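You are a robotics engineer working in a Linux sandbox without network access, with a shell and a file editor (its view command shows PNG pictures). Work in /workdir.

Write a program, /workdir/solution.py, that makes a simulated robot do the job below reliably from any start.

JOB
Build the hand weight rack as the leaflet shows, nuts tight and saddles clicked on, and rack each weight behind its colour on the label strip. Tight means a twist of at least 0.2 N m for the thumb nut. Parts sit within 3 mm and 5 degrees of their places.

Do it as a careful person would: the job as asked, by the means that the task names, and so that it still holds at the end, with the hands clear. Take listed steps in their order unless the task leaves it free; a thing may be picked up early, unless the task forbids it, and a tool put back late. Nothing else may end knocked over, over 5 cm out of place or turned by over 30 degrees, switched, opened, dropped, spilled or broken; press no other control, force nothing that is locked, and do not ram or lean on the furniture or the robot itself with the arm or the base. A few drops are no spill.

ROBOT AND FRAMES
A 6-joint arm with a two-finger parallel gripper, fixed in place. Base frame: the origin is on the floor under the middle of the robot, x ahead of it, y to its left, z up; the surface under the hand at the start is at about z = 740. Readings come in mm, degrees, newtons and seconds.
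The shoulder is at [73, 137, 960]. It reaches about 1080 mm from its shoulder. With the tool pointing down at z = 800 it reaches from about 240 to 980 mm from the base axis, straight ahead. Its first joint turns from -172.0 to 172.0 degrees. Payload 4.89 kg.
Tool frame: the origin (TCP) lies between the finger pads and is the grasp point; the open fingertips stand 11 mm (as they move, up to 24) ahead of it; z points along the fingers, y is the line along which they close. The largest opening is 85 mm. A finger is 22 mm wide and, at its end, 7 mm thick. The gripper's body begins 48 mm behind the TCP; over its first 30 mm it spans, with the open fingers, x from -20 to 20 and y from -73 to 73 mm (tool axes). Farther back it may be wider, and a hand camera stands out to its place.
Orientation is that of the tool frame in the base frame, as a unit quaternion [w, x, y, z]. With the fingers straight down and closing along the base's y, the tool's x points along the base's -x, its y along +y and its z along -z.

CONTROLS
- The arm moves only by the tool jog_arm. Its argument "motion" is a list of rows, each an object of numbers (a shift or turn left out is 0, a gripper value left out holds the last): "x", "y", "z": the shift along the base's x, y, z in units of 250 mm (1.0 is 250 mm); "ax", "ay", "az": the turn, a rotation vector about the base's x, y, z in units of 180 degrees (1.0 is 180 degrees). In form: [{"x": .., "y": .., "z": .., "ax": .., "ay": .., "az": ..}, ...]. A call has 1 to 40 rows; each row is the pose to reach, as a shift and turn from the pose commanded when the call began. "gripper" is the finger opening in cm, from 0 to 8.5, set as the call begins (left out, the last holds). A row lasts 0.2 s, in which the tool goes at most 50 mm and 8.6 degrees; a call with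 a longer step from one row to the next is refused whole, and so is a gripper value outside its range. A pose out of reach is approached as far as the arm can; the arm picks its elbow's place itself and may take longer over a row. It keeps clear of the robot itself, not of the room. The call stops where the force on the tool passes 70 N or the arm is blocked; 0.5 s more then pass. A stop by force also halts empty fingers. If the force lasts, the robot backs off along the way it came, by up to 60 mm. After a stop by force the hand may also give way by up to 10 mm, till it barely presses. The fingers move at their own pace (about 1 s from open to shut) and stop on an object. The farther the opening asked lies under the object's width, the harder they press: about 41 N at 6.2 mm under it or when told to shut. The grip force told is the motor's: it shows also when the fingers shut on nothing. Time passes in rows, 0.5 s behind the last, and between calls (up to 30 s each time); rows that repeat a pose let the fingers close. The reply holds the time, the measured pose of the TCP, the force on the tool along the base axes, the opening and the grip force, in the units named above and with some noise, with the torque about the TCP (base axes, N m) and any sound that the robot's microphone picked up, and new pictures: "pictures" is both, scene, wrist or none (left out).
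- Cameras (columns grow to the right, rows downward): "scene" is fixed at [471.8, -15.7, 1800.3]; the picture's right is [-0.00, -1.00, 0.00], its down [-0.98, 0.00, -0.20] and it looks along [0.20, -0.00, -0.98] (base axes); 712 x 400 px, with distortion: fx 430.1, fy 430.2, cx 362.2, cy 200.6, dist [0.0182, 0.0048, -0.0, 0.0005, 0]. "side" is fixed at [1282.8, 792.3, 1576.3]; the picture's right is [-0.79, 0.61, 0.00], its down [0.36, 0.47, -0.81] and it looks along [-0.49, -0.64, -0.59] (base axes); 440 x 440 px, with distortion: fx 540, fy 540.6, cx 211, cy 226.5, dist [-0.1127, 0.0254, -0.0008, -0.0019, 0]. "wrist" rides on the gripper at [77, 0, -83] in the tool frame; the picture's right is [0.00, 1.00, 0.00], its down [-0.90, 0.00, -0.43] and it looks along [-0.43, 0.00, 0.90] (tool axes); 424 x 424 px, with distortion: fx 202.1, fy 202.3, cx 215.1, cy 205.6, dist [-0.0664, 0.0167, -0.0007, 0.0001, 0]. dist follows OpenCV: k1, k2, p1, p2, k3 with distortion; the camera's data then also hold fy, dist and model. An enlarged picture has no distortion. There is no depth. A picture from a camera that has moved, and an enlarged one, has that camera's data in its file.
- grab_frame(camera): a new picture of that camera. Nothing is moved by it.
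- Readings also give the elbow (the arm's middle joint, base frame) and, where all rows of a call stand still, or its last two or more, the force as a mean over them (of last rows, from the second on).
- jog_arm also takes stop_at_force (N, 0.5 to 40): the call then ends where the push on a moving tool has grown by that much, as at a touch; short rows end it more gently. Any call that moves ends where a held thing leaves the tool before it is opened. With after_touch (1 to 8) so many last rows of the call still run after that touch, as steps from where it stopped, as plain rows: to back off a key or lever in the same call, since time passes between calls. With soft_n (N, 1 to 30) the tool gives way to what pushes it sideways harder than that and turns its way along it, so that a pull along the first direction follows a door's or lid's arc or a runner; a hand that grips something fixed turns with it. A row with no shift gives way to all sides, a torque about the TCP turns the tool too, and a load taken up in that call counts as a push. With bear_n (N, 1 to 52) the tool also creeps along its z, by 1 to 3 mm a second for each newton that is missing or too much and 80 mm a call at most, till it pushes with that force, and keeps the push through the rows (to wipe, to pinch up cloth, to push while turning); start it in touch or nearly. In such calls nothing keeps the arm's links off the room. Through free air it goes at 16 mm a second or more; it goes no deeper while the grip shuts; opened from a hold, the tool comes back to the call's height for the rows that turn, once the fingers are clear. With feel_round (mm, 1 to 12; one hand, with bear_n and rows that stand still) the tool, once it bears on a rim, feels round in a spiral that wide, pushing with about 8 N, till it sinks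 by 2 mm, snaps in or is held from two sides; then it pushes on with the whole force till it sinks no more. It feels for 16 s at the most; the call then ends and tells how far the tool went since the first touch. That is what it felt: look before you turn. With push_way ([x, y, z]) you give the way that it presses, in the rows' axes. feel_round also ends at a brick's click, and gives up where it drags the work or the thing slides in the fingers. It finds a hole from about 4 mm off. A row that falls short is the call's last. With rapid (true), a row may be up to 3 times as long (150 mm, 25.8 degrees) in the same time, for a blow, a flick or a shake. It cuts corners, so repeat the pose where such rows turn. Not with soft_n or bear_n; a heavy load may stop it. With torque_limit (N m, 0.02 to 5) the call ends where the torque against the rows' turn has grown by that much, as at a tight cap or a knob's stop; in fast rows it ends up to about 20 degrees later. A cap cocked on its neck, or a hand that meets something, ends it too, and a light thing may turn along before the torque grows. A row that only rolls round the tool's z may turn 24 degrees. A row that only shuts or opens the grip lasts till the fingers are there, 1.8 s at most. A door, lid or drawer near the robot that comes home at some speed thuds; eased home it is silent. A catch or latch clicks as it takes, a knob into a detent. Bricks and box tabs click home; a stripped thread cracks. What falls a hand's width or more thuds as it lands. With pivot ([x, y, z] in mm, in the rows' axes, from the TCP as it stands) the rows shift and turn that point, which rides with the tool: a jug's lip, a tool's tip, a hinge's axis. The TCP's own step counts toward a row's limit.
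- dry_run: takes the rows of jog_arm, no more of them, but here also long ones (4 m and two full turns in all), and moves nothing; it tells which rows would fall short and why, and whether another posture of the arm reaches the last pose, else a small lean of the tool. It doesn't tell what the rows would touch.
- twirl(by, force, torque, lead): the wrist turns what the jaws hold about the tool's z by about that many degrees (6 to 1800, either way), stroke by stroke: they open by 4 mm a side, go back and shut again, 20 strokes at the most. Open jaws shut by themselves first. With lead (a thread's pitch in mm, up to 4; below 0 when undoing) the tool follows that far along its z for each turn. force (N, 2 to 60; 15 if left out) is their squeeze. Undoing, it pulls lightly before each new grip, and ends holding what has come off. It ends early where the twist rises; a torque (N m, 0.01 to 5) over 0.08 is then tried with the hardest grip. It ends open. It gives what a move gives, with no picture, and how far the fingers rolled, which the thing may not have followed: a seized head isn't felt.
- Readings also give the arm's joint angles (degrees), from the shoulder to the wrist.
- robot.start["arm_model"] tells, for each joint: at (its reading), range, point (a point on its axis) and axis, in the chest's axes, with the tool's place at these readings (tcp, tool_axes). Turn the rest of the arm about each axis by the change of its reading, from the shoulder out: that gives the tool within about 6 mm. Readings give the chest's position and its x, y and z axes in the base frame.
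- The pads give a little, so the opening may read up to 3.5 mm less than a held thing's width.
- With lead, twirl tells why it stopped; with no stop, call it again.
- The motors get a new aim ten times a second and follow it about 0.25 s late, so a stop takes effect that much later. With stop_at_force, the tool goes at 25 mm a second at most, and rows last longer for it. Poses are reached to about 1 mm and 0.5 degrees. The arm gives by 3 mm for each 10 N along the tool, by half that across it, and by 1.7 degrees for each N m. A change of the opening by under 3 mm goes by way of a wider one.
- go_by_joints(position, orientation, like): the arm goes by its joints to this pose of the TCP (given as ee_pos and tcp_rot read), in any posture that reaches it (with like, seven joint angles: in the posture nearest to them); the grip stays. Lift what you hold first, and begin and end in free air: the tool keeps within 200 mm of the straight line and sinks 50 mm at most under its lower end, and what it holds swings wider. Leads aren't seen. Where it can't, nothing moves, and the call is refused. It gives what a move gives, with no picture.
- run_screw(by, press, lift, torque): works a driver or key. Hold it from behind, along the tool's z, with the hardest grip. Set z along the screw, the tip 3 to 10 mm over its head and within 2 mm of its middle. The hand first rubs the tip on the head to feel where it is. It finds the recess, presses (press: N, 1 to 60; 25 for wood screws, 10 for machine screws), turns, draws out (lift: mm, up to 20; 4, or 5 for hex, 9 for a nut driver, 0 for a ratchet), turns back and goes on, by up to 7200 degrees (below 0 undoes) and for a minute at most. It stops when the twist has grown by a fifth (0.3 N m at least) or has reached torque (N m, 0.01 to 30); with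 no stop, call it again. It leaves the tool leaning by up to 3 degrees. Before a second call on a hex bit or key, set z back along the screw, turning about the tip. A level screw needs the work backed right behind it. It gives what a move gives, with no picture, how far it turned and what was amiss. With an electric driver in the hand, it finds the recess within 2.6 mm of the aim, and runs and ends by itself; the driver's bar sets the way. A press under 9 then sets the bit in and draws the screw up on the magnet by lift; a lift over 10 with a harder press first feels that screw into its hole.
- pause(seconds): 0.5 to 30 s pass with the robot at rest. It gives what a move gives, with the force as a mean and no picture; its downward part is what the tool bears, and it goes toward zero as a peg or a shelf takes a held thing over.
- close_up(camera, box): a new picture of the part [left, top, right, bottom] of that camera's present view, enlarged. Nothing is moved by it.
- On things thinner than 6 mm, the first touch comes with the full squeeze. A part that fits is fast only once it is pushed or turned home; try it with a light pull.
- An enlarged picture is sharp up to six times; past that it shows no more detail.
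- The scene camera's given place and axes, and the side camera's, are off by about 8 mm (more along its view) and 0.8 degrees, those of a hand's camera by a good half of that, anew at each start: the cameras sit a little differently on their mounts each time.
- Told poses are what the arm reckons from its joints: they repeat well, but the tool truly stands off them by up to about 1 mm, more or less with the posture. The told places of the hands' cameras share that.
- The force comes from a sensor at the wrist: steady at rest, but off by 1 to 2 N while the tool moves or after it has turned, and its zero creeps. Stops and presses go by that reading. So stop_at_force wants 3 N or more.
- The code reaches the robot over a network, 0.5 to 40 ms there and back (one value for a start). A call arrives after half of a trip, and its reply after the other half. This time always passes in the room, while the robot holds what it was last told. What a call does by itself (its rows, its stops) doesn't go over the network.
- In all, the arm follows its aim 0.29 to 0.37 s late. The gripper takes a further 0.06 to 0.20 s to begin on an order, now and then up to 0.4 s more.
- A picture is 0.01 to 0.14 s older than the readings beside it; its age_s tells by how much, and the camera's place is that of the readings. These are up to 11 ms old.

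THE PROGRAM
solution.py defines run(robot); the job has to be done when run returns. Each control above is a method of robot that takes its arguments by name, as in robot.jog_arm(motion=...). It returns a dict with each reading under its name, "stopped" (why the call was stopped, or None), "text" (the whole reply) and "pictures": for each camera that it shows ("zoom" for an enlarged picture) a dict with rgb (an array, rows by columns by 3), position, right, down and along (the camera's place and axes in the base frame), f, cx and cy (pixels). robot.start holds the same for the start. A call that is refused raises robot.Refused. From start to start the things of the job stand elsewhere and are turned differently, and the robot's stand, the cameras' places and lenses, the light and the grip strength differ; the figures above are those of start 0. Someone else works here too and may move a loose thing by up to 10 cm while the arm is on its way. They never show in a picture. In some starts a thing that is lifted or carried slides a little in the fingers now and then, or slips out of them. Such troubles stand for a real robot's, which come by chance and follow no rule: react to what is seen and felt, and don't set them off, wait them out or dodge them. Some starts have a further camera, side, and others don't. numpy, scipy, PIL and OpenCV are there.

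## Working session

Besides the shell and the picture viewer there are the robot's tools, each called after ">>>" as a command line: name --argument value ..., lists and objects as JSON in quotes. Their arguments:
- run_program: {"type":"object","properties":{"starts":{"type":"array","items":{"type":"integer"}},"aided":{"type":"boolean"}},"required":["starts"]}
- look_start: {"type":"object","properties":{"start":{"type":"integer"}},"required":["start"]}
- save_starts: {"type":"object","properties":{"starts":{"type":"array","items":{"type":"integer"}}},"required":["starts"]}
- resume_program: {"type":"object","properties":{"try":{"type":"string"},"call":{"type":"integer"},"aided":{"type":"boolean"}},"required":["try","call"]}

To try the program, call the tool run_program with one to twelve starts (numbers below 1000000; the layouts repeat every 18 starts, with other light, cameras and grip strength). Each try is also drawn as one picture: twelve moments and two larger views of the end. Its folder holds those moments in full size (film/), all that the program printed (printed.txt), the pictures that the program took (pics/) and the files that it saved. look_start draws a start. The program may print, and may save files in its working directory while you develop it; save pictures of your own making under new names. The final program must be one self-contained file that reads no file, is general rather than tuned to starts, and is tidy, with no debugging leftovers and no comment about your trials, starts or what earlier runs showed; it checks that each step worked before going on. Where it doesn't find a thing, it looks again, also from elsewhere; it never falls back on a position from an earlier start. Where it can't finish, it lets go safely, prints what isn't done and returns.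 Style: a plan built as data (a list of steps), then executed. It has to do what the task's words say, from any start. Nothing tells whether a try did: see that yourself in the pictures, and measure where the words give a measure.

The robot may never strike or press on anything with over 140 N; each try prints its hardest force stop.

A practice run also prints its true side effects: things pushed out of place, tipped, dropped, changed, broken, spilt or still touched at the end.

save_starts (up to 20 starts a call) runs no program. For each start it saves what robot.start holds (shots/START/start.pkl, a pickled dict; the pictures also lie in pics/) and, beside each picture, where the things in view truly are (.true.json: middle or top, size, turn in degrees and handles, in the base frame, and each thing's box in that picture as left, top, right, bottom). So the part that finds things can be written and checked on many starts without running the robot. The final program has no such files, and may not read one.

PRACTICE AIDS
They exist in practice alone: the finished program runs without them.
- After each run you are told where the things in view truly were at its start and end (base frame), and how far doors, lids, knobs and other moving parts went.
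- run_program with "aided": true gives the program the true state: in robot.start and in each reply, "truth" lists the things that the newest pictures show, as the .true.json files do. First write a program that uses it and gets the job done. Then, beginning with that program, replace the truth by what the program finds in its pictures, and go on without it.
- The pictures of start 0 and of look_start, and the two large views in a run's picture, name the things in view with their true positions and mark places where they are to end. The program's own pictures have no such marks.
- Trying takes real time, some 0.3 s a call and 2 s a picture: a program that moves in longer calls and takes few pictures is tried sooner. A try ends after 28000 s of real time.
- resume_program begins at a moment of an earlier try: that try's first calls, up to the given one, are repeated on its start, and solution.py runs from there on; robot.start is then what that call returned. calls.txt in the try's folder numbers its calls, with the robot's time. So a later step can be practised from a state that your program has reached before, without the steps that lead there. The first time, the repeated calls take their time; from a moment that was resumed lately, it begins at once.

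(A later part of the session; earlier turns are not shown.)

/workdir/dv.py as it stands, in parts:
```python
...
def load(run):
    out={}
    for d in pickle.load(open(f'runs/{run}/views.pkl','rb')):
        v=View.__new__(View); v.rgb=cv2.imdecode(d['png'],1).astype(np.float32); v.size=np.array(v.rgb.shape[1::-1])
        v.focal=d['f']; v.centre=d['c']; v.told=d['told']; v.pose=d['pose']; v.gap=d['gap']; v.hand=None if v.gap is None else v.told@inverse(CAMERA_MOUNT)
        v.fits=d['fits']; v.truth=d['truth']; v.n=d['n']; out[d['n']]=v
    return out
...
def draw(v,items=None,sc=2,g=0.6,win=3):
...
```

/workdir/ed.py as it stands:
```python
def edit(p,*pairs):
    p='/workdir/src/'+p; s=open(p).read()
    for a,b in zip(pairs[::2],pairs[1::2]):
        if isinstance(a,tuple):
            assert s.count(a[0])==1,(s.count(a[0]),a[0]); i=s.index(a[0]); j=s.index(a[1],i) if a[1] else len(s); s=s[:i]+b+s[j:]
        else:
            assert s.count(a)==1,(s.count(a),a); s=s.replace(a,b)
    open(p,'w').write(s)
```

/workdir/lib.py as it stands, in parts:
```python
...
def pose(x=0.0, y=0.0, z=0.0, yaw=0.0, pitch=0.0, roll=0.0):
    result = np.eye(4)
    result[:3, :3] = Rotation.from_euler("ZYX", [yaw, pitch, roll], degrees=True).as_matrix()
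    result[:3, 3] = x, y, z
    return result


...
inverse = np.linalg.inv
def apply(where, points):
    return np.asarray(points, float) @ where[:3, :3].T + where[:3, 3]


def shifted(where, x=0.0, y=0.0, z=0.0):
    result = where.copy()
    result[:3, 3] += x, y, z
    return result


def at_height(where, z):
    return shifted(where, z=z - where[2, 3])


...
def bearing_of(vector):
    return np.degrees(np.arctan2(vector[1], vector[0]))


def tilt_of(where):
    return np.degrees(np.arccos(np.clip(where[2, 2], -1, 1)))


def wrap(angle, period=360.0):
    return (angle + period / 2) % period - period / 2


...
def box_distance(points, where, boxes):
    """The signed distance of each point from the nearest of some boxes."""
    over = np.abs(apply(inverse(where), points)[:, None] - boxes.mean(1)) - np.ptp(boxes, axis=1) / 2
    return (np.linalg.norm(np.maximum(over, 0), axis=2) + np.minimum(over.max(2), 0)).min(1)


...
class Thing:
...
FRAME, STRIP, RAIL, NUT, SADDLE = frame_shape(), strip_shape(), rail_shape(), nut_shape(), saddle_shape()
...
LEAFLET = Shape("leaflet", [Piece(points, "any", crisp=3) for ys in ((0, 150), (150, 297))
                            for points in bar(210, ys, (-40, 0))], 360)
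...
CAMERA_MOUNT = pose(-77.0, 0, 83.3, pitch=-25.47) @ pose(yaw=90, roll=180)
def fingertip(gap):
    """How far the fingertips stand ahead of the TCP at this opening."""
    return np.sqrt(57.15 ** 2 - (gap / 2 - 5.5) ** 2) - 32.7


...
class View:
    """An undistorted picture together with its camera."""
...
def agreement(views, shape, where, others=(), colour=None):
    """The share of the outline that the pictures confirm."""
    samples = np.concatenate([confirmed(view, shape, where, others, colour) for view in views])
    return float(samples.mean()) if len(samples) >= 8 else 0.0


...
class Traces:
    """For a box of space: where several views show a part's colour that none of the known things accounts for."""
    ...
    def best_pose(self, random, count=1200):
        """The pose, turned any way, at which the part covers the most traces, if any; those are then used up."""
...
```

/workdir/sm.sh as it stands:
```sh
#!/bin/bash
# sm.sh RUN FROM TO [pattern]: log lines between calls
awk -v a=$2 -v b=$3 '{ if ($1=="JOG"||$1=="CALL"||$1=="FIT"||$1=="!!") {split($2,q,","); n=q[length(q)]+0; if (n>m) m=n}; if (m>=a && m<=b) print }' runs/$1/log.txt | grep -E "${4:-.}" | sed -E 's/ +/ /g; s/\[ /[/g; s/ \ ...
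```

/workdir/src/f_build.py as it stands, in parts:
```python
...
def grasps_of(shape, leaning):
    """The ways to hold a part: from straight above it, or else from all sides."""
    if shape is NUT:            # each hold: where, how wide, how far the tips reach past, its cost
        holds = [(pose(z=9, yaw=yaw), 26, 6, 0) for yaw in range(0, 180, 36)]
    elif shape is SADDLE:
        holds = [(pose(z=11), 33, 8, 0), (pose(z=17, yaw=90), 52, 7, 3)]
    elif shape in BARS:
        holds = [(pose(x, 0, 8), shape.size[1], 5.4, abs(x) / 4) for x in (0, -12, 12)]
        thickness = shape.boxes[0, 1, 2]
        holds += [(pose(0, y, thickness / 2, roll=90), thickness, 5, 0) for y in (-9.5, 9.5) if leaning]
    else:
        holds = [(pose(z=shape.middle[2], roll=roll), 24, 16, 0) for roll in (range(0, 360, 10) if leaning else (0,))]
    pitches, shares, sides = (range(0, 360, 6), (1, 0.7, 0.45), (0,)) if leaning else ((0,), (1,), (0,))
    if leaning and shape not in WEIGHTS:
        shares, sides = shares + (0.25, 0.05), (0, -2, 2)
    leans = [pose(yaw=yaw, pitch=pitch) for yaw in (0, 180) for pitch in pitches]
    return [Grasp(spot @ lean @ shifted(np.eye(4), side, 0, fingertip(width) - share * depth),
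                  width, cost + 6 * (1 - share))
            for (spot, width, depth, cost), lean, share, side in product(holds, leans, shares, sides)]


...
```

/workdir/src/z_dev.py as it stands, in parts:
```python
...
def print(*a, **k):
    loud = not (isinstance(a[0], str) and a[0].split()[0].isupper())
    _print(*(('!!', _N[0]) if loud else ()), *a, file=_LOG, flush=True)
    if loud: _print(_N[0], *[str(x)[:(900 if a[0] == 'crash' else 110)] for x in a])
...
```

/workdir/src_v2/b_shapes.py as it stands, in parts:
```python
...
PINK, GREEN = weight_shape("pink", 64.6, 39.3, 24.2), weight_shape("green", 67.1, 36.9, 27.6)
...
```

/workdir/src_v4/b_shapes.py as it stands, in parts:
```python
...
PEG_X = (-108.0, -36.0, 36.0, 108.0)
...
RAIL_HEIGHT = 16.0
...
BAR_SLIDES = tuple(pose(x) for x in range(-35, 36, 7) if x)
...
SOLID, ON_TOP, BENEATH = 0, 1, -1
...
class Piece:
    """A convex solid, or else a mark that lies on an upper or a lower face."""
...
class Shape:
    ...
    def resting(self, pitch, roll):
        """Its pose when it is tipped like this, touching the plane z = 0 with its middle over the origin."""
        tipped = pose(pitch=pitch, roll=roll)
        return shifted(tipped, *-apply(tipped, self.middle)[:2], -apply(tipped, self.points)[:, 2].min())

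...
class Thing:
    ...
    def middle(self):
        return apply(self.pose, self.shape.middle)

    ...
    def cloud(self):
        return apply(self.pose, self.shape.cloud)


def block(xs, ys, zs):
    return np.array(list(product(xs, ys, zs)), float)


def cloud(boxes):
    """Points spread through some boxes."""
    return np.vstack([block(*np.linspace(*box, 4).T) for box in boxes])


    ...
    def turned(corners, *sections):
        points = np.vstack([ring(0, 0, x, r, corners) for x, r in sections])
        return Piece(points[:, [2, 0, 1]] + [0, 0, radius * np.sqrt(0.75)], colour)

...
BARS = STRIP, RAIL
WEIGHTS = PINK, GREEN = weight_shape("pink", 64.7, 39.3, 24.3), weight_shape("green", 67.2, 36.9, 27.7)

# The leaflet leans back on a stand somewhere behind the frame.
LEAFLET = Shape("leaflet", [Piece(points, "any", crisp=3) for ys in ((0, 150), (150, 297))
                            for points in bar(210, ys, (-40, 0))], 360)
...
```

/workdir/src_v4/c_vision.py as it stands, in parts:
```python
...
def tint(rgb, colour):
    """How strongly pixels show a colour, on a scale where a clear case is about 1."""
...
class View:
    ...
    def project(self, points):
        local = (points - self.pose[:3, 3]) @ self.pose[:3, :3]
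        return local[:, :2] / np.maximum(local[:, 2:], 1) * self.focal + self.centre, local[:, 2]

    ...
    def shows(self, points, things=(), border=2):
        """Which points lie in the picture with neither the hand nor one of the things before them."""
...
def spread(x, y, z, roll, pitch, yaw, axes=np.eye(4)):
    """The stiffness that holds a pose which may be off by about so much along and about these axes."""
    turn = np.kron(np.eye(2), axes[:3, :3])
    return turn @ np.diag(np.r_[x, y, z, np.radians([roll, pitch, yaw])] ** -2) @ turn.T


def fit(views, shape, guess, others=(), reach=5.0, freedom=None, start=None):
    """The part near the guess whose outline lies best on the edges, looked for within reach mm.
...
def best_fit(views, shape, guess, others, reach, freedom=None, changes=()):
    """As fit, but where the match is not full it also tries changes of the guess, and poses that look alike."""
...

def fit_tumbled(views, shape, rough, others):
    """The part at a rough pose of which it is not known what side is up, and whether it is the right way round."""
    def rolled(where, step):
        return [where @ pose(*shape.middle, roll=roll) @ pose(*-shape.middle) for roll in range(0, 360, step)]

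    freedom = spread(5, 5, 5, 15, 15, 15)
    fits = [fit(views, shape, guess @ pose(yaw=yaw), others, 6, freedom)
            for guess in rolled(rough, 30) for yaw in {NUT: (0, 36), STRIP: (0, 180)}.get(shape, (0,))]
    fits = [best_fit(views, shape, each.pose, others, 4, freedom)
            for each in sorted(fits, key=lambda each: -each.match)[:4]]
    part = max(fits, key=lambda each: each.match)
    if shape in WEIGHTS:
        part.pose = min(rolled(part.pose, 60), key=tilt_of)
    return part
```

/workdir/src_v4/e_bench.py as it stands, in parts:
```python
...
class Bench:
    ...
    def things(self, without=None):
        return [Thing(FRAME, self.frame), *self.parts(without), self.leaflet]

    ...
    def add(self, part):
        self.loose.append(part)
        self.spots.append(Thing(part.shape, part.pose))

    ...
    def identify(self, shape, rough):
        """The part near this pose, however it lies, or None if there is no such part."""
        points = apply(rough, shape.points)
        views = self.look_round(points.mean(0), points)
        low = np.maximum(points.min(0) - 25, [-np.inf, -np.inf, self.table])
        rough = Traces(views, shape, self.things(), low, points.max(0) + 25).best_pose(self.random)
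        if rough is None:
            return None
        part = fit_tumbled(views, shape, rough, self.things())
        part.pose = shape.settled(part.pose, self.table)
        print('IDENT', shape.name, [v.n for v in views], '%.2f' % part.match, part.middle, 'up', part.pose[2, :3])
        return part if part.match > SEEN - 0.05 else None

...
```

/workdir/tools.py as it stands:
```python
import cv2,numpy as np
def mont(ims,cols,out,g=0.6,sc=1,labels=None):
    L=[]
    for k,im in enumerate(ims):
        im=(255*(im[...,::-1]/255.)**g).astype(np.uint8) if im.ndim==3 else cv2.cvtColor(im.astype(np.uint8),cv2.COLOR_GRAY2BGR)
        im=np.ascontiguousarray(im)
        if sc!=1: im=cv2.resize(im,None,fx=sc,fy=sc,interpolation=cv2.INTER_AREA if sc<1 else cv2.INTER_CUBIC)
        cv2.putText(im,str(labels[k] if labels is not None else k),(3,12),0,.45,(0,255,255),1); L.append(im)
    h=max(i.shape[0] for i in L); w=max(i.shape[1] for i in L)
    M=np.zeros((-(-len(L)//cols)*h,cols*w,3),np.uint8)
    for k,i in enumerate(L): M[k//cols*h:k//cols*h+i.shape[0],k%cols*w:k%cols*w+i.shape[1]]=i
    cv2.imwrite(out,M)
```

```bash
cd /workdir && cat > idb.py <<'E'
import pickle,sys,re,cv2,time,numpy as np
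from lib import *
np.set_printoptions(precision=1,suppress=True,linewidth=200)
SH={s.name:s for s in (FRAME,STRIP,RAIL,NUT,SADDLE,PINK,GREEN,LEAFLET)}
S=pickle.load(open('idset.pkl','rb'))
def mk(d):
    v=View.__new__(View); v.rgb=cv2.imdecode(d['png'],1).astype(np.float32); v.size=np.array(v.rgb.shape[1::-1])
    v.focal=d['f']; v.centre=d['c']; v.told=d['told']; v.pose=d['pose']; v.gap=d['gap']; v.hand=v.told@inverse(CAMERA_MOUNT); v.n=d['n']; v.fits=[]; return v
def truth(c):
    m=apply(c['rough'],SH[c['name']].middle); T=[t for v in c['views'] for t in v['truth'] if t['name'].endswith(c['name'].split()[-1])]
    return min(T,key=lambda t:np.linalg.norm(t['centre']-m)) if T else None
def others(c): return [Thing(SH[n],p.astype(float)) for n,p in c['others']]
def moved(c):
    T=[t for v in c['views'] for t in v['truth']]; o=[]
    for p in others(c):
        if p.shape is RAIL or p.shape is STRIP:
            o.append(min([np.linalg.norm(t['centre']-p.middle) for t in T if t['name'].endswith(p.shape.name)]+[99]))
    return max(o+[0])
if __name__=='__main__':
    last=None
    for i,c in enumerate(S):
        t=truth(c); n=[float(x) for x in re.findall(r'-?\d+\.\d*',c['line'])]
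        key=(c['run'],t['tilt'],t['centre'][2])
        if key!=last: print('\n',i,c['run'][-3:],c['name'][-4:],'z',t['centre'][2],'tilt',t['tilt'],'nb%.0f'%moved(c),end=': ')
        last=key; print('%.0f/%.0f'%(np.linalg.norm(np.array(n[1:4])-t['centre']),np.degrees(np.arccos(n[-1]))),end=' ')
E
python3 idb.py
```

```text
 0 196 trip z 752.0 tilt 90 nb1: 4/103 
 1 197 rail z 783.0 tilt 0 nb1: 6/180 
 2 198 trip z 752.0 tilt 90 nb2: 2/141 2/90 
 4 198 rail z 751.0 tilt 145 nb2: 2/144 1/144 1/144 2/144 2/144 2/144 1/144 2/144 1/144 1/144 1/144 1/144 2/144 
 17 199 trip z 752.0 tilt 90 nb1: 1/90 
 18 199 rail z 756.0 tilt 67 nb1: 7/114 8/113 7/114 7/114 7/113 7/114 7/113 
 25 199 rail z 751.0 tilt 0 nb1: 6/180 
 26 199 rail z 756.0 tilt 67 nb6: 8/114 
 27 199 rail z 752.0 tilt 90 nb1: 7/90 7/90 
 29 199 rail z 751.0 tilt 145 nb1: 1/144 
 30 199 rail z 791.0 tilt 3 nb1: 7/180 
 31 200 rail z 751.0 tilt 0 nb1: 6/172 
 32 200 rail z 751.0 tilt 180 nb1: 1/180 
 33 200 rail z 752.0 tilt 90 nb1: 1/90 
 34 201 trip z 752.0 tilt 90 nb1: 0/90 0/90 6/90 6/90 6/90 
 39 201 rail z 751.0 tilt 145 nb1: 1/144 1/144 
 41 201 rail z 751.0 tilt 180 nb1: 1/180 1/180 
 43 201 rail z 751.0 tilt 0 nb1: 704/41 675/49 
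 45 202 trip z 752.0 tilt 90 nb1: 1/131 2/138 30/128 9/117 22/121 20/102 17/139 18/122 2/121 19/139 9/125 29/126 3/166 13/114 23/134 3/136 
 61 203 rail z 781.0 tilt 70 nb2: 1/70 
 62 204 trip z 747.0 tilt 180 nb1: 0/180 
 63 204 rail z 757.0 tilt 56 nb1: 8/123 
 64 204 rail z 752.0 tilt 90 nb1: 7/90 1/90 1/90 8/90 7/90 8/90 8/90 
 71 205 trip z 747.0 tilt 180 nb1: 1/180 
 72 205 rail z 791.0 tilt 17 nb1: 7/164 
 73 205 rail z 751.0 tilt 145 nb1: 2/144 1/144 1/144 1/144 1/144 1/144 1/144 1/144 
 81 206 trip z 752.0 tilt 90 nb1: 13/106 11/103 11/108 15/110 34/97 13/95 17/114 44/109 12/113 16/114 10/131 13/98 13/135 
 94 211 trip z 765.0 tilt 0 nb1: 1/0 
 95 211 rail z 752.0 tilt 90 nb2: 1/90 
 96 211 rail z 751.0 tilt 0 nb2: 1/0 
 97 211 rail z 802.0 tilt 90 nb1: 1/89 
 98 211 rail z 751.0 tilt 0 nb1: 7/180 
 99 211 rail z 751.0 tilt 180 nb1: 1/180 
```

```bash
cd /workdir && python3 - <<'E'
from idb import *; from dv import draw; from tools import mont
ims=[]
for i,ks in ((31,(0,1)),(45,(0,1,2,3)),(81,(0,2)),(67,(2,))):
    for k in ks: ims.append(draw(mk(S[i]['views'][k]),[],sc=1,g=0.7))
mont(ims,3,'v/a.png',1,1)
E
```

```text
(no output)
```

View /workdir/v/a.png

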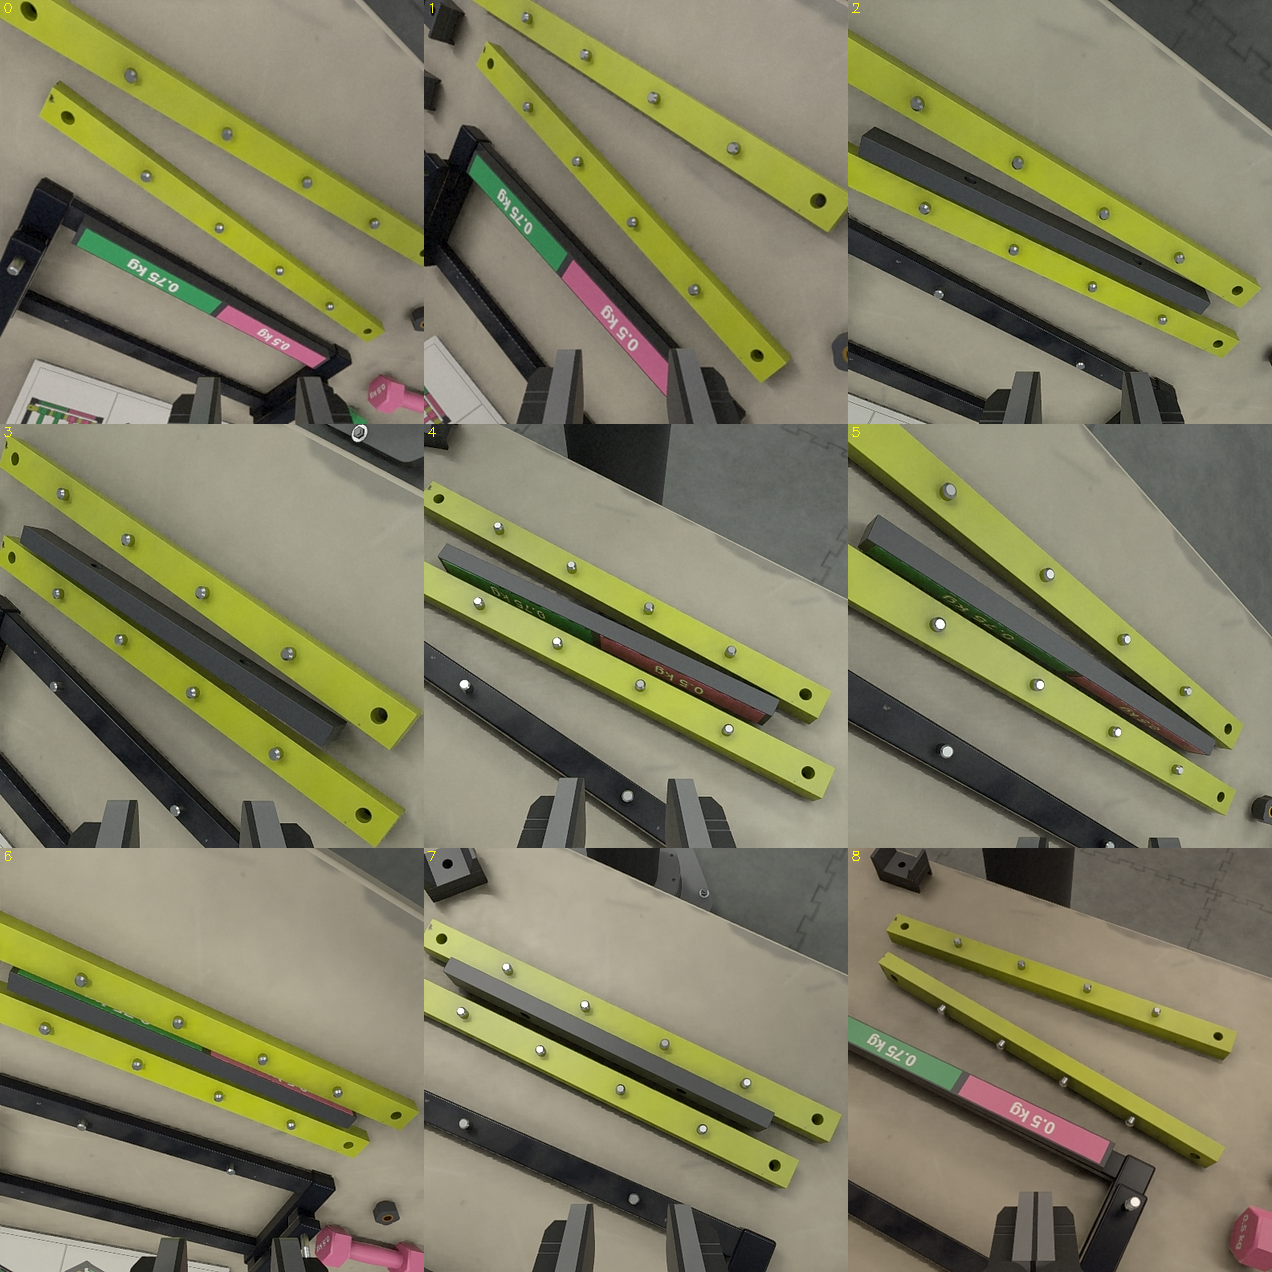

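```bash
cd /workdir && python3 - <<'E'
from ed import edit
edit('c_vision.py', ('def fit_tumbled(', None),
'''TUMBLING = spread(5, 5, 5, 15, 15, 15)


def rolled(shape, where, rolls):
    return [where @ pose(*shape.middle, roll=roll) @ pose(*-shape.middle) for roll in rolls]


def fit_tumbled(views, shape, rough, others):
    """The part at a rough pose of which it is not known what side is up."""
    fits = [fit(views, shape, guess @ pose(yaw=yaw), others, 6, TUMBLING)
            for guess in rolled(shape, rough, range(0, 360, 30)) for yaw in ((0, 36) if shape is NUT else (0,))]
    fits = [best_fit(views, shape, each.pose, others, 4, TUMBLING)
            for each in sorted(fits, key=lambda each: -each.match)[:4]]
    part = max(fits, key=lambda each: each.match)
    if shape in WEIGHTS:
        part.pose = min(rolled(shape, part.pose, range(0, 360, 60)), key=tilt_of)
    return part


def top_evidence(views, shape, where, others):
    """From 1 where the views show a bar's pegs or labels as this pose has them, to -1 where they are lacking."""
    colour, marked, unmarked = TELLTALES[shape]
    votes = []
    for view in views:
        points = apply(where, np.vstack([marked, unmarked]))
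        sights = view.pose[:3, 3] - points
        seen = view.shows(points, others) & (sights @ where[:3, 2] > 0.15 * np.linalg.norm(sights, axis=1))
        tints = map_coordinates(tint(cv2.blur(view.rgb, (3, 3)), colour), view.project(points)[0].T[::-1], order=1)
        votes.append(np.clip(np.subtract(*tints.reshape(2, -1)) / 0.25 - 1, -1, 1) * seen.reshape(2, -1).all(0))
    return np.mean(votes)


def fit_tumbled_bar(views, shape, rough, others, table):
    """As fit_tumbled: first the bare bar is fitted, and then its marks tell how it is turned."""
    bare = Shape(shape.name, [Piece(piece.points, piece.colour) for piece in shape.pieces[:4]], 180,
                 lookalikes=BAR_SLIDES)

    def merit(part):
        sunk = max(table - part.cloud[:, 2].min(),
                   *(-box_distance(part.cloud, other.pose, other.shape.boxes).min() for other in others))
        return part.match - 0.04 * np.clip(sunk - 1.5, 0, 6)

    lane = pose(*apply(rough, shape.middle)[:2], table, bearing_of(rough[:3, 0]))
    fits = [fit(views, bare, guess, others, 6, TUMBLING)
            for z in (0, 8) for guess in rolled(bare, shifted(rough, z=z), range(0, 180, 30))]
    fits += [fit(views, bare, lane @ pose(y=y) @ bare.resting(0, roll), others, 8)
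             for y, roll in product(range(-16, 17, 8), (0, 90))]
    body = max((best_fit(views, bare, each.pose, others, 4, TUMBLING) for each in sorted(fits, key=merit)[-3:]),
               key=merit)
    poses = [each @ pose(yaw=yaw) for each in rolled(bare, body.pose, (0, 180)) for yaw in (0, 180)]
    return Thing(shape, max(poses, key=lambda each: top_evidence(views, shape, each, others)), merit(body))

''')
edit('b_shapes.py', '''
# The leaflet leans''', '''
# What tells a bar's top: a colour, points that have it and points that have not.
TELLTALES = {RAIL: ("grey", block(PEG_X, (0,), (20,)), block(np.add(PEG_X, 20), (0,), (RAIL_HEIGHT,))),
             STRIP: ("pink", block((-125, -20), (-7, 7), (14,)), block((125, 20), (-7, 7), (14,)))}

# The leaflet leans''')
edit('e_bench.py', '''        part = fit_tumbled(views, shape, rough, self.things())
''','''        if shape in BARS:
            part = fit_tumbled_bar(views, shape, rough, self.things(), self.table)
        else:
            part = fit_tumbled(views, shape, rough, self.things())
''')
E
./build.sh; cat > t12.py <<'E'
from idb import *
from multiprocessing import Pool
def one(i):
    c=S[i]; t=truth(c); sh=SH[c['name']]; V=[mk(v) for v in c['views']]; o=others(c); t0=time.time()
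    p=fit_tumbled_bar(V,sh,c['rough'],o,o[0].pose[2,3]); e=top_evidence(V,sh,p.pose,o)
    d=np.linalg.norm(p.middle-t['centre']); a=tilt_of(p.pose)-t['tilt']
    return i,d,a,p.match,e,time.time()-t0,t['tilt']
if __name__=='__main__':
    ids=[int(a) for a in sys.argv[1:]] or [i for i in range(len(S)) if i not in (*range(6,17),*range(75,81),20,21,22,23)]
    R=Pool(2).map(one,ids); ok=[r for r in R if r[1]<3.5 and abs(r[2])<8]
    print(len(ok),'of',len(R),'match min %.2f'%min(r[3] for r in ok),'t %.1f'%np.mean([r[5] for r in R]), 'ang rms %.1f'%np.sqrt(np.mean([r[2]**2 for r in ok])),'min evid %.2f'%min(r[4] for r in ok if r[6]<100))
    for r in R:
        if r not in ok: print('%d d%.0f a%.0f m%.2f e%.2f'%r[:5],S[r[0]]['name'],r[6])
E
export OMP_NUM_THREADS=1; python3 t12.py
```

```text
47 of 79 match min 0.55 t 11.1 ang rms 2.3 min evid 0.25
0 d4 a13 m0.83 e0.00 label strip 90
17 d2 a69 m0.52 e0.00 label strip 90
31 d1 a9 m0.91 e1.00 rail 0
43 d697 a134 m0.17 e0.00 rail 0
44 d693 a153 m0.14 e0.00 rail 0
45 d11 a63 m0.57 e0.00 label strip 90
46 d2 a47 m0.60 e0.00 label strip 90
47 d34 a40 m0.50 e0.00 label strip 90
48 d3 a49 m0.60 e0.00 label strip 90
49 d24 a61 m0.50 e0.00 label strip 90
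52 d13 a4 m0.54 e-0.34 label strip 90
54 d12 a81 m0.39 e0.00 label strip 90
55 d1 a35 m0.58 e0.00 label strip 90
56 d10 a79 m0.36 e0.00 label strip 90
57 d3 a76 m0.67 e0.00 label strip 90
58 d11 a65 m0.49 e0.00 label strip 90
59 d50 a60 m0.52 e0.00 label strip 90
60 d4 a46 m0.63 e0.00 label strip 90
81 d42 a56 m0.86 e0.00 label strip 90
82 d17 a52 m0.83 e0.00 label strip 90
83 d23 a57 m0.84 e0.00 label strip 90
84 d13 a62 m0.76 e0.00 label strip 90
85 d9 a60 m0.67 e0.00 label strip 90
86 d18 a76 m0.78 e0.00 label strip 90
87 d10 a48 m0.62 e0.00 label strip 90
88 d10 a82 m0.67 e0.00 label strip 90
89 d7 a55 m0.81 e0.00 label strip 90
90 d25 a54 m0.81 e0.00 label strip 90
91 d28 a57 m0.82 e0.00 label strip 90
92 d46 a61 m0.75 e0.00 label strip 90
93 d11 a56 m0.81 e0.00 label strip 90
98 d3 a21 m0.79 e0.97 rail 0
```

```bash
cd /workdir && cat > t13.py <<'E'
from idb import *; from dv import draw; from tools import mont
ims=[]
for i in map(int,sys.argv[1:]):
    c=S[i]; t=truth(c); sh=SH[c['name']]; V=[mk(v) for v in c['views']]; o=others(c)
    bare=Shape(sh.name,[Piece(p.points,p.colour) for p in sh.pieces[:4]],180)
    g=pose(*t['centre'][:2],740,t['yaw'])@bare.resting(0,t['tilt'])
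    p=fit(V,bare,g,o,3); print(i,p.match,[round(agreement([v],bare,p.pose,o),2) for v in V],apply(c['rough'],sh.middle)-t['centre'])
    ims+=[draw(v,[(bare,p.pose,o)],sc=1.4,g=0.7) for v in (V[0],V[2])]
mont(ims,2,'v/a.png',1,1)
E
python3 t13.py 46 83
```

```text
46 0.44044665012406947 [0.52, 0.68, 0.24, 0.32] [-0.51 -2.31 -3.44]
83 0.5393442622950819 [0.13, 1.0, 0.53, 0.52] [14.35  3.   -2.7 ]
```

View /workdir/v/a.png

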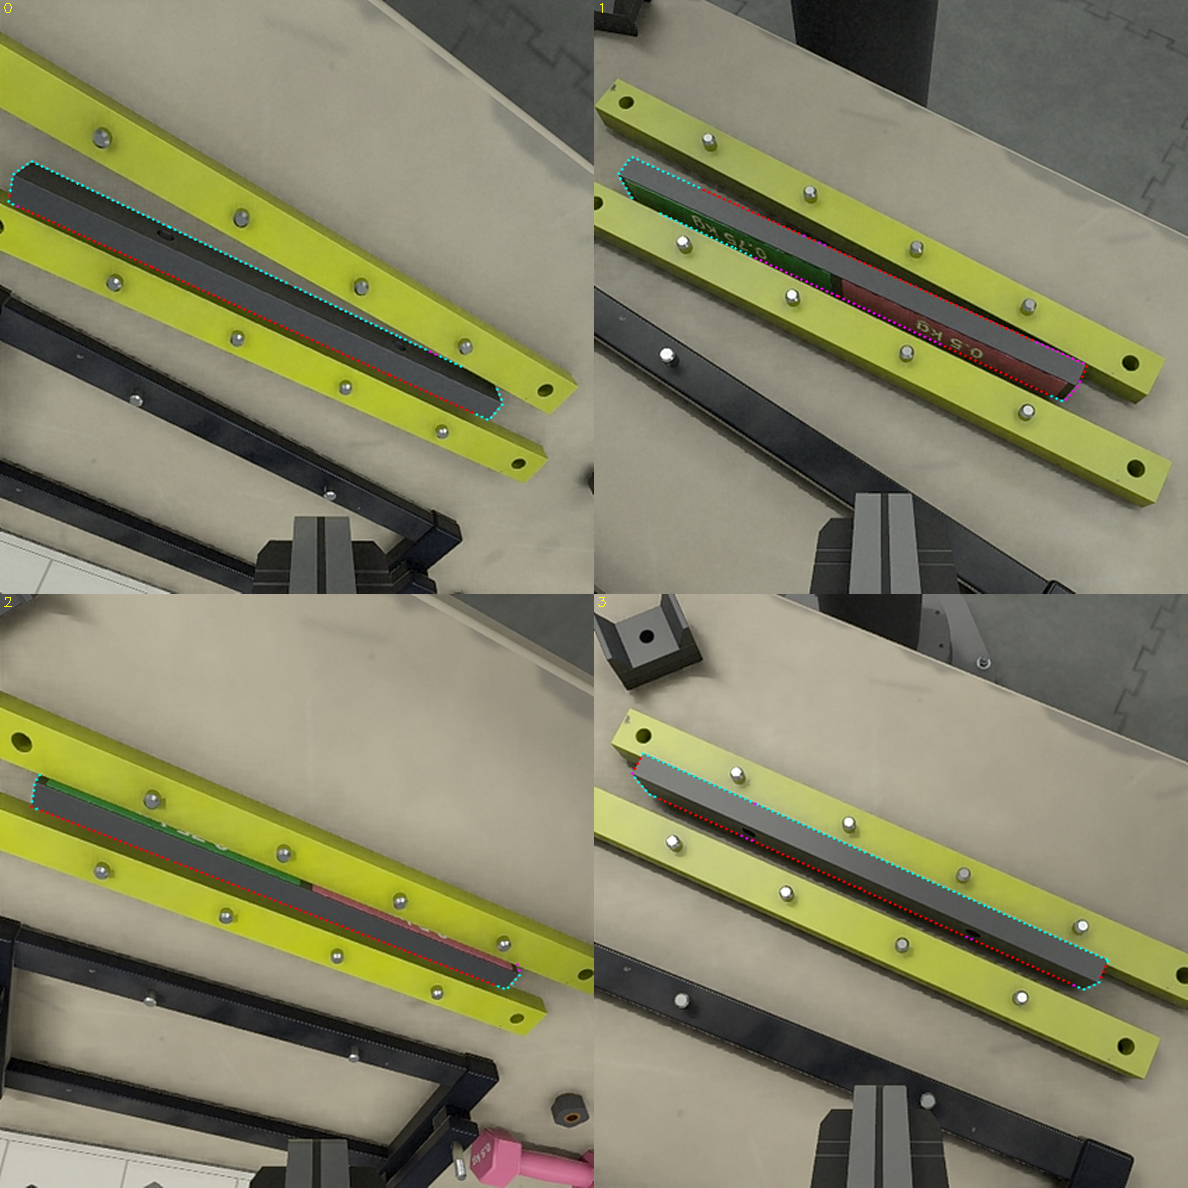

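```bash
cd /workdir && python3 - <<'E'
from ed import edit
edit('c_vision.py', ('    bare = Shape(shape.name','    def merit(part):'), '''    bare = BARE[shape]

''')
edit('b_shapes.py', '''
# What tells a bar's top''', '''
# The bars without their marks. Among shadows the strip may look lighter than what lies beside it.
BARE = {RAIL: Shape("rail", RAIL.pieces[:4], 180, lookalikes=BAR_SLIDES),
        STRIP: Shape("label strip", [Piece(block((-145, 145), (-12, 12), zs), "any", kind) for zs, kind in
                                     (((0, 14), SOLID), ((14,), ON_TOP), ((0,), BENEATH))], 180, lookalikes=BAR_SLIDES)}

# What tells a bar's top''')
E
./build.sh; export OMP_NUM_THREADS=1; python3 t12.py 0 2 3 17 34 35 $(seq 45 60) 62 71 $(seq 81 94)
```

```text
30 of 38 match min 0.73 t 9.3 ang rms 1.0 min evid 0.12
47 d41 a54 m0.59 e0.00 label strip 90
49 d36 a48 m0.60 e0.00 label strip 90
56 d9 a85 m0.46 e0.00 label strip 90
58 d51 a46 m0.60 e0.00 label strip 90
59 d51 a88 m0.58 e0.00 label strip 90
82 d37 a85 m0.90 e0.00 label strip 90
83 d44 a85 m0.86 e0.00 label strip 90
94 d12 a43 m0.66 e1.00 label strip 0
```

```bash
cd /workdir && python3 - <<'E'
from ed import edit
edit('c_vision.py', ('def fit_tumbled_bar(', None), '''def fit_tumbled_bar(views, shape, rough, others, table):
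    """As fit_tumbled: first the bare bar is fitted, and then its marks tell how it is turned."""
    bare = BARE[shape]
    marked = Shape(shape.name, bare.pieces + [piece for piece in shape.pieces if piece.kind != SOLID], 360)

    def merit(part):
        sunk = max(table - part.cloud[:, 2].min(),
                   *(-box_distance(part.cloud, other.pose, other.shape.boxes).min() for other in others))
        return part.match - 0.04 * np.clip(sunk - 1.5, 0, 6)

    def refined(body):
        where = max((body.pose @ pose(x) for x in range(-60, 61)), key=lambda each: agreement(views, bare, each, others))
        where = fit(views, bare, where, others, 4, TUMBLING).pose
        poses = [each @ pose(yaw=yaw) for each in rolled(bare, where, (0, 180)) for yaw in (0, 180)]
        return fit(views, marked, max(poses, key=lambda each: top_evidence(views, shape, each, others)), others, 3, TUMBLING)

    best = Thing(marked, rough)
    for _ in range(2):
        lane = pose(*best.middle[:2], table, bearing_of(best.pose[:3, 0]))
        fits = [fit(views, bare, guess, others, 6, TUMBLING)
                for z in (0, 8) for guess in rolled(bare, shifted(best.pose, z=z), range(0, 180, 30))]
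        fits += [fit(views, bare, lane @ pose(y=y) @ bare.resting(0, roll), others, 8)
                 for y, roll in product(range(-16, 17, 8), (0, 90))]
        fits = [refined(each) for each in sorted(fits, key=merit)[-3:]]
        fits += [best_fit(views, shape, at_height(lane, best.middle[2] - 7) @ pose(yaw=yaw), others, 6, TUMBLING) for yaw in (0, 180)]
        best = max([best] + fits, key=lambda each: merit(each) + 0.2 * top_evidence(views, shape, each.pose, others))
        if merit(best) > 0.85:
            break
    return Thing(shape, best.pose, merit(best))

''')
edit('b_shapes.py', "RAIL.pieces[:4], 180, lookalikes=BAR_SLIDES)", "RAIL.pieces[:4], 180)", "BENEATH))], 180, lookalikes=BAR_SLIDES)", "BENEATH))], 180)")
E
./build.sh; export OMP_NUM_THREADS=1; python3 t12.py 0 2 17 31 45 47 49 56 58 59 82 83 94 98 1 18 63 72
```

```text
14 of 18 match min 0.76 t 34.0 ang rms 1.3 min evid 0.25
47 d77 a51 m0.59 e0.00 label strip 90
49 d29 a48 m0.56 e0.00 label strip 90
58 d69 a45 m0.59 e0.00 label strip 90
59 d10 a-0 m0.79 e0.50 label strip 90
```

```bash
cd /workdir && cat > t14.py <<'E'
from idb import *
r=np.random.default_rng(0)
for i in map(int,sys.argv[1:]):
    c=S[i]; t=truth(c); sh=SH[c['name']]; g=inverse(pose(*t['centre'],t['yaw'])); o=others(c)
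    e=lambda p:'none' if p is None else '%s %.0f %.0f'%(apply(g@p,sh.middle).round(),wrap(bearing_of((g@p)[:3,0]),180),np.degrees(np.arcsin(p[2,0])))
    m=np.r_[t['centre'][:2],740]; W=[mk(v) for v in c['wide']]; V=[mk(v) for v in c['views']]
    pts=apply(c['rough'],sh.points)
    print(i,e(c['rough']),'| wide',e(Traces(W,sh,o,m-[260,260,0],m+[260,260,150]).best_pose(r)),'| again',e(Traces(V,sh,o,np.maximum(pts.min(0)-45,[-1e9,-1e9,740]),pts.max(0)+45).best_pose(r)))
E
python3 t14.py 47 49 56 58 59 82 83 88 92 94 98
```

```text
47 [-30.  -6.  -4.] -4 1 | wide [-23.  -5.  -3.] -4 -1 | again [13.  4. -3.] -0 -1
49 [-21.  -2.  -2.] -5 0 | wide [-23.   6.  -4.] -1 -1 | again [10. -5. -3.] -4 0
56 [-19.   6.  -4.] 4 -0 | wide [ 4. -1. -5.] -2 -0 | again [-12.  -7.  -0.] -1 -0
58 [-15.   3.  -4.] 3 -1 | wide [-13.   3.  -4.] 3 0 | again [-32. -10.  -2.] 0 0
59 [-16.   3.  -5.] 2 0 | wide [ 2. -7. -4.] -1 -1 | again [  7. -12.   0.] -1 -0
82 [-15.   6.  -3.] -0 -1 | wide [-17.   5.  -2.] -1 -0 | again [-12.   7.  -2.] -0 -0
83 [-12.   8.  -3.] -0 -0 | wide [2. 7. 0.] 2 1 | again [-11.   8.  -2.] 1 -0
88 [-29.  11.  -1.] 1 0 | wide [7. 7. 1.] 1 -1 | again [12. 10. -3.] 1 -0
92 [-17.   5.  -3.] 1 0 | wide [-17.   3.   2.] 0 -1 | again [ 1.  5. -2.] 0 -1
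94 [-0.  3.  7.] -1 -0 | wide [ -0.  -4. -13.] -6 -0 | again [-16.  -5. -17.] -4 0
98 [ 1.  1. -5.] 0 0 | wide [ 3. -0. -6.] 1 -0 | again [ 3. -0.  1.] 0 -1
```

```bash
cd /workdir && python3 - <<'E'
from ed import edit
edit('c_vision.py', ('    def refined(body):', None), '''    def refined(body):
        slides = [body.pose @ pose(x) for x in range(-50, 51, 2)]
        where = fit(views, bare, max(slides, key=lambda each: agreement(views, bare, each)), others, 4, TUMBLING).pose
        turns = [each @ pose(yaw=yaw) for each in rolled(bare, where, (0, 180)) for yaw in (0, 180)]
        where = max(turns, key=lambda each: top_evidence(views, shape, each, others))
        return fit(views, marked, where, others, 3, TUMBLING)

    others = [other for other in others
              if box_distance(apply(rough, shape.cloud), other.pose, other.shape.boxes).min() < 120]
    lane = pose(*apply(rough, shape.middle), bearing_of(rough[:3, 0]))
    free = [fit(views, bare, guess, others, 6, TUMBLING)
            for z in (0, 8) for guess in rolled(bare, shifted(rough, z=z), range(0, 180, 30))]
    lying = [fit(views, bare, at_height(lane, table) @ pose(0, y, 0, yaw) @ bare.resting(0, roll), others, 7)
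             for y, yaw, roll in product(range(-14, 15, 7), (-4, 0, 4), (0, 90))]
    fits = [refined(each) for group in (free, lying) for each in sorted(group, key=merit)[-2:]]
    fits += [best_fit(views, shape, lane @ pose(0, 0, z, yaw), others, 6, TUMBLING)
             for z, yaw in product((-12, 0), (0, 180))]
    best = max(fits, key=lambda each: merit(each) + 0.2 * top_evidence(views, shape, each.pose, others))
    return Thing(shape, best.pose, merit(best))

''', '''        sunk = max(table - part.cloud[:, 2].min(),
                   *(-box_distance(part.cloud, other.pose, other.shape.boxes).min() for other in others))
        return part.match - 0.04 * np.clip(sunk - 1.5, 0, 6)
''', '''        room = [box_distance(part.cloud, other.pose, other.shape.boxes) for other in others]
        return part.match - 0.04 * np.clip(-np.min(room + [part.cloud[:, 2] - table]) - 1.5, 0, 6)
''')
E
./build.sh; export OMP_NUM_THREADS=1; timeout 560 python3 t12.py 0 1 2 4 17 18 25 27 30 31 32 36 $(seq 45 61) 63 67 72 73 $(seq 81 86) 94 97 98
```

```text
42 of 42 match min 0.65 t 16.2 ang rms 1.1 min evid 0.25
```

```bash
cd /workdir && W=150 ./sm.sh 018_start200 116 125 "FIT.*strip|JOG 12[3-5]|CALL 12[4-5]" | head -8; W=150 ./sm.sh 018_start200 168 177 "HELD|JOG|FIT" | head -9; python3 - <<'E'
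from dv import *
V=load('018_start200')
for n in sorted(V):
    if n in range(116,120) or n in range(172,178): print(n,[(t['centre'],t['tilt'],t['yaw'],t['foot_top_z']) for t in V[n].truth if t['name']=='label strip'])
E
```

```text
FIT 116 take examine label strip 1.00 [0.42 0.25 0.] [0 0 -0.05]
FIT 117,118,119 take examine label strip 1.00 [0.26 -0.07 -0.02] [0 0 0.01]
JOG 123 settle move follow [594 -46 783.] y49 t0 by [-0.43 -0.48 -0.75] err [-0.77 0.18 -0.05] [0.05 -0.36 -0.01] gap 32.0 F [0.0, -0.4, -0.3]
JOG 124 settle move follow [595 -46 782.] y49 t0 by [1.1 0 0.] err [0.1 0.3 -0.4] [-0.13 0.02 0.] gap 32.0 F [-0.4, 0.1, 0.0]
CALL 125 jog_arm {'stop_at_force': 6} t 128.6 [595.7, -45.9, 773.3] F [0.2, 0.1, 0.9] M [0.01, 0.04, 0.02] gap 32.0 0.0 stopped in row 4: TOUCH 
JOG 125 take reach_round feel [596 -47 774.] y49 t0 by [-0.43 -0.48 -15.95] err [1.23 -0.52 7.35] [-0.04 0.11 -0.01] gap 32.0 F [0.2, 0.1, 0.9]
JOG 168 settle move follow [574 -36 766.] y47 t0 by [0 0 0.] err [0.1 0 0.] [-0.08 -0.09 -0.08] gap 40.0 F [0.1, -0.3, 0.7]
JOG 169 pick_up clasp grip [574 -36 767.] y47 t0 by [0 0 0.] err [0 0.1 0.1] [0 0 0.15] gap 23.9 F [-0.4, 0.2, 1.3]
FIT 170 pick_up examine label strip 0.32 [1.51 0.39 0.] [0 0 0.4]
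JOG 171 take pick_up feel [574 -37 786.] y47 t0 by [0 0 20.] err [-0.1 -0.3 -0.4] [-0.05 0.06 -0.09] gap 23.9 F [0.3, -0.1, -1.4]
JOG 172 travel move follow [574 -37 805.] y47 t0 by [0 0 18.] err [-0.5 0 0.5] [-0.05 0.11 0.] gap 23.9 F [0.4, -0.1, -1.5]
JOG 173 mount travel follow [732 -170 828.] y42 t0 by [157.94 -133.24 23.5] err [-0.04 -0.16 -0.6] [-0.06 0.07 -0.02] gap 23.9 F [0.2, -0.2, -0.9]
JOG 174 travel move follow [732 -170 821.] y42 t0 by [0.04 0.16 -7.46] err [0.16 -0.16 0.46] [-0.17 0.03 -0.02] gap 23.9 F [0.2, -0.4, -0.8]
FIT 176 measure_held examine label strip 0.38 [0.21 0.12 -0.02] [-0.01 -1.65 -0.02]
HELD label strip 0.38 [-0.21 -0.12 -0.02] [0 1.65 -0.02]
116 [([594.0, -46.0, 747.0], 0, -131.0, [740.0, 754.0])]
117 [([594.0, -46.0, 747.0], 0, -131.0, [740.0, 754.0])]
118 [([594.0, -46.0, 747.0], 0, -131.0, [740.0, 754.0])]
119 [([594.0, -46.0, 747.0], 0, -131.0, [740.0, 754.0])]
175 [([789.0, -117.0, 801.0], 0, -138.0, [794.0, 808.0])]
176 [([789.0, -117.0, 801.0], 0, -138.0, [794.0, 808.0])]
```

```bash
cd /workdir && W=150 ./sm.sh 018_start200 150 170 "FIT.*strip" | tail -4; python3 - <<'E'
from dv import *
V=load('018_start200'); W=load('018_start203')
print([(t['centre'],t['yaw']) for t in V[119].truth if 'rail' in t['name']],[ (n,p[:3,3]) for n,p in V[116].fits[0]['others'] if n=='rail'])
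for n in (99,108): print([(t['centre'],t['yaw']) for t in W[n].truth if 'strip' in t['name']])
mont([draw(V[170],sc=1.3),draw(W[108],sc=1.3)],2,'v/a.png',1,1)
E
```

```text
FIT 151,152,153 scan examine label strip 1.00 [-0.46 -0.24 -0.] [0 0 0.02]
FIT 157 take examine label strip 1.00 [0.27 0.02 0.] [0 0 -0.05]
FIT 158,159,160 take examine label strip 1.00 [0.02 -0.19 -0.03] [0 0 -0.02]
FIT 170 pick_up examine label strip 0.32 [1.51 0.39 0.] [0 0 0.4]
[([670.0, -127.0, 751.0], -135.0), ([617.0, -81.0, 751.0], -131.0)] [('rail', array([ 669.79, -127.33,  739.74], dtype=float32)), ('rail', array([616.8 , -81.78, 739.74], dtype=float32))]
[([447.0, -93.0, 747.0], -132.0)]
[([510.0, -21.0, 747.0], -132.0)]
```

View /workdir/v/a.png

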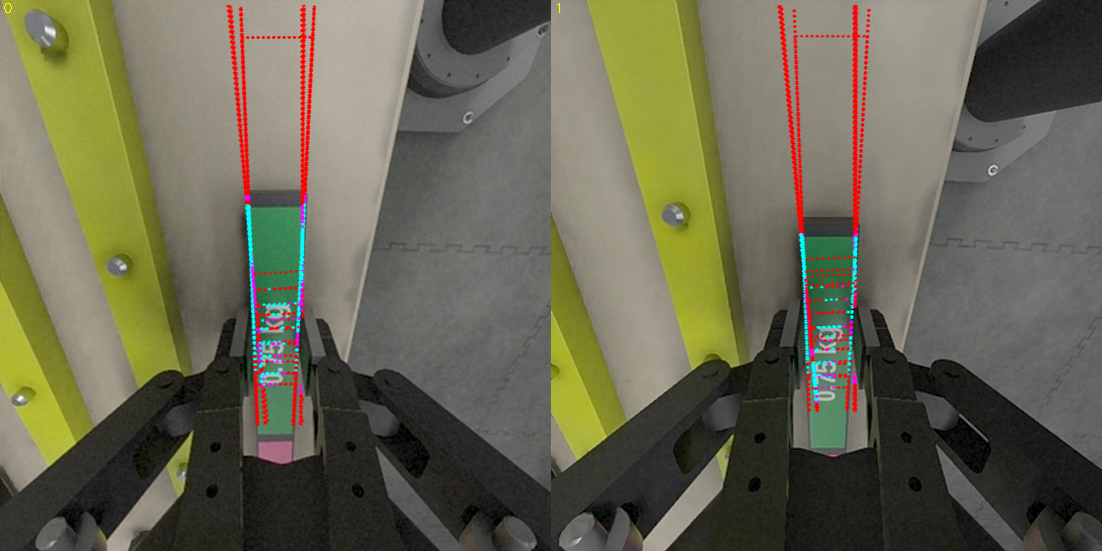

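```bash
cd /workdir && python3 - <<'E'
from idb import *; from tools import mont
ims=[]
for i in (46,45):
    v=mk(S[i]['views'][0]); h=v.gap/2; t=-fingertip(v.gap); sc=5
    im=cv2.resize((255*(v.rgb/255)**.55).astype(np.uint8),None,fx=sc,fy=sc,interpolation=cv2.INTER_CUBIC)
    for x,col in ((-11,(255,0,0)),):
        P=np.array([(x,h+y,t+z) for y in (0,7.5,10,12.5,15) for z in (0,5,10,15,20)])
        px=(v.project(apply(v.hand,P))[0]+.5)*sc
        for p in px: cv2.circle(im,tuple(p.round().astype(int)),2,col,-1)
    c=px.mean(0).astype(int); im=cv2.copyMakeBorder(im,0,300,0,0,0); ims.append(im[c[1]-160:c[1]+200,c[0]-240:c[0]+200])
mont(ims,2,'v/a.png',1,1)
E
```

```text
(no output)
```

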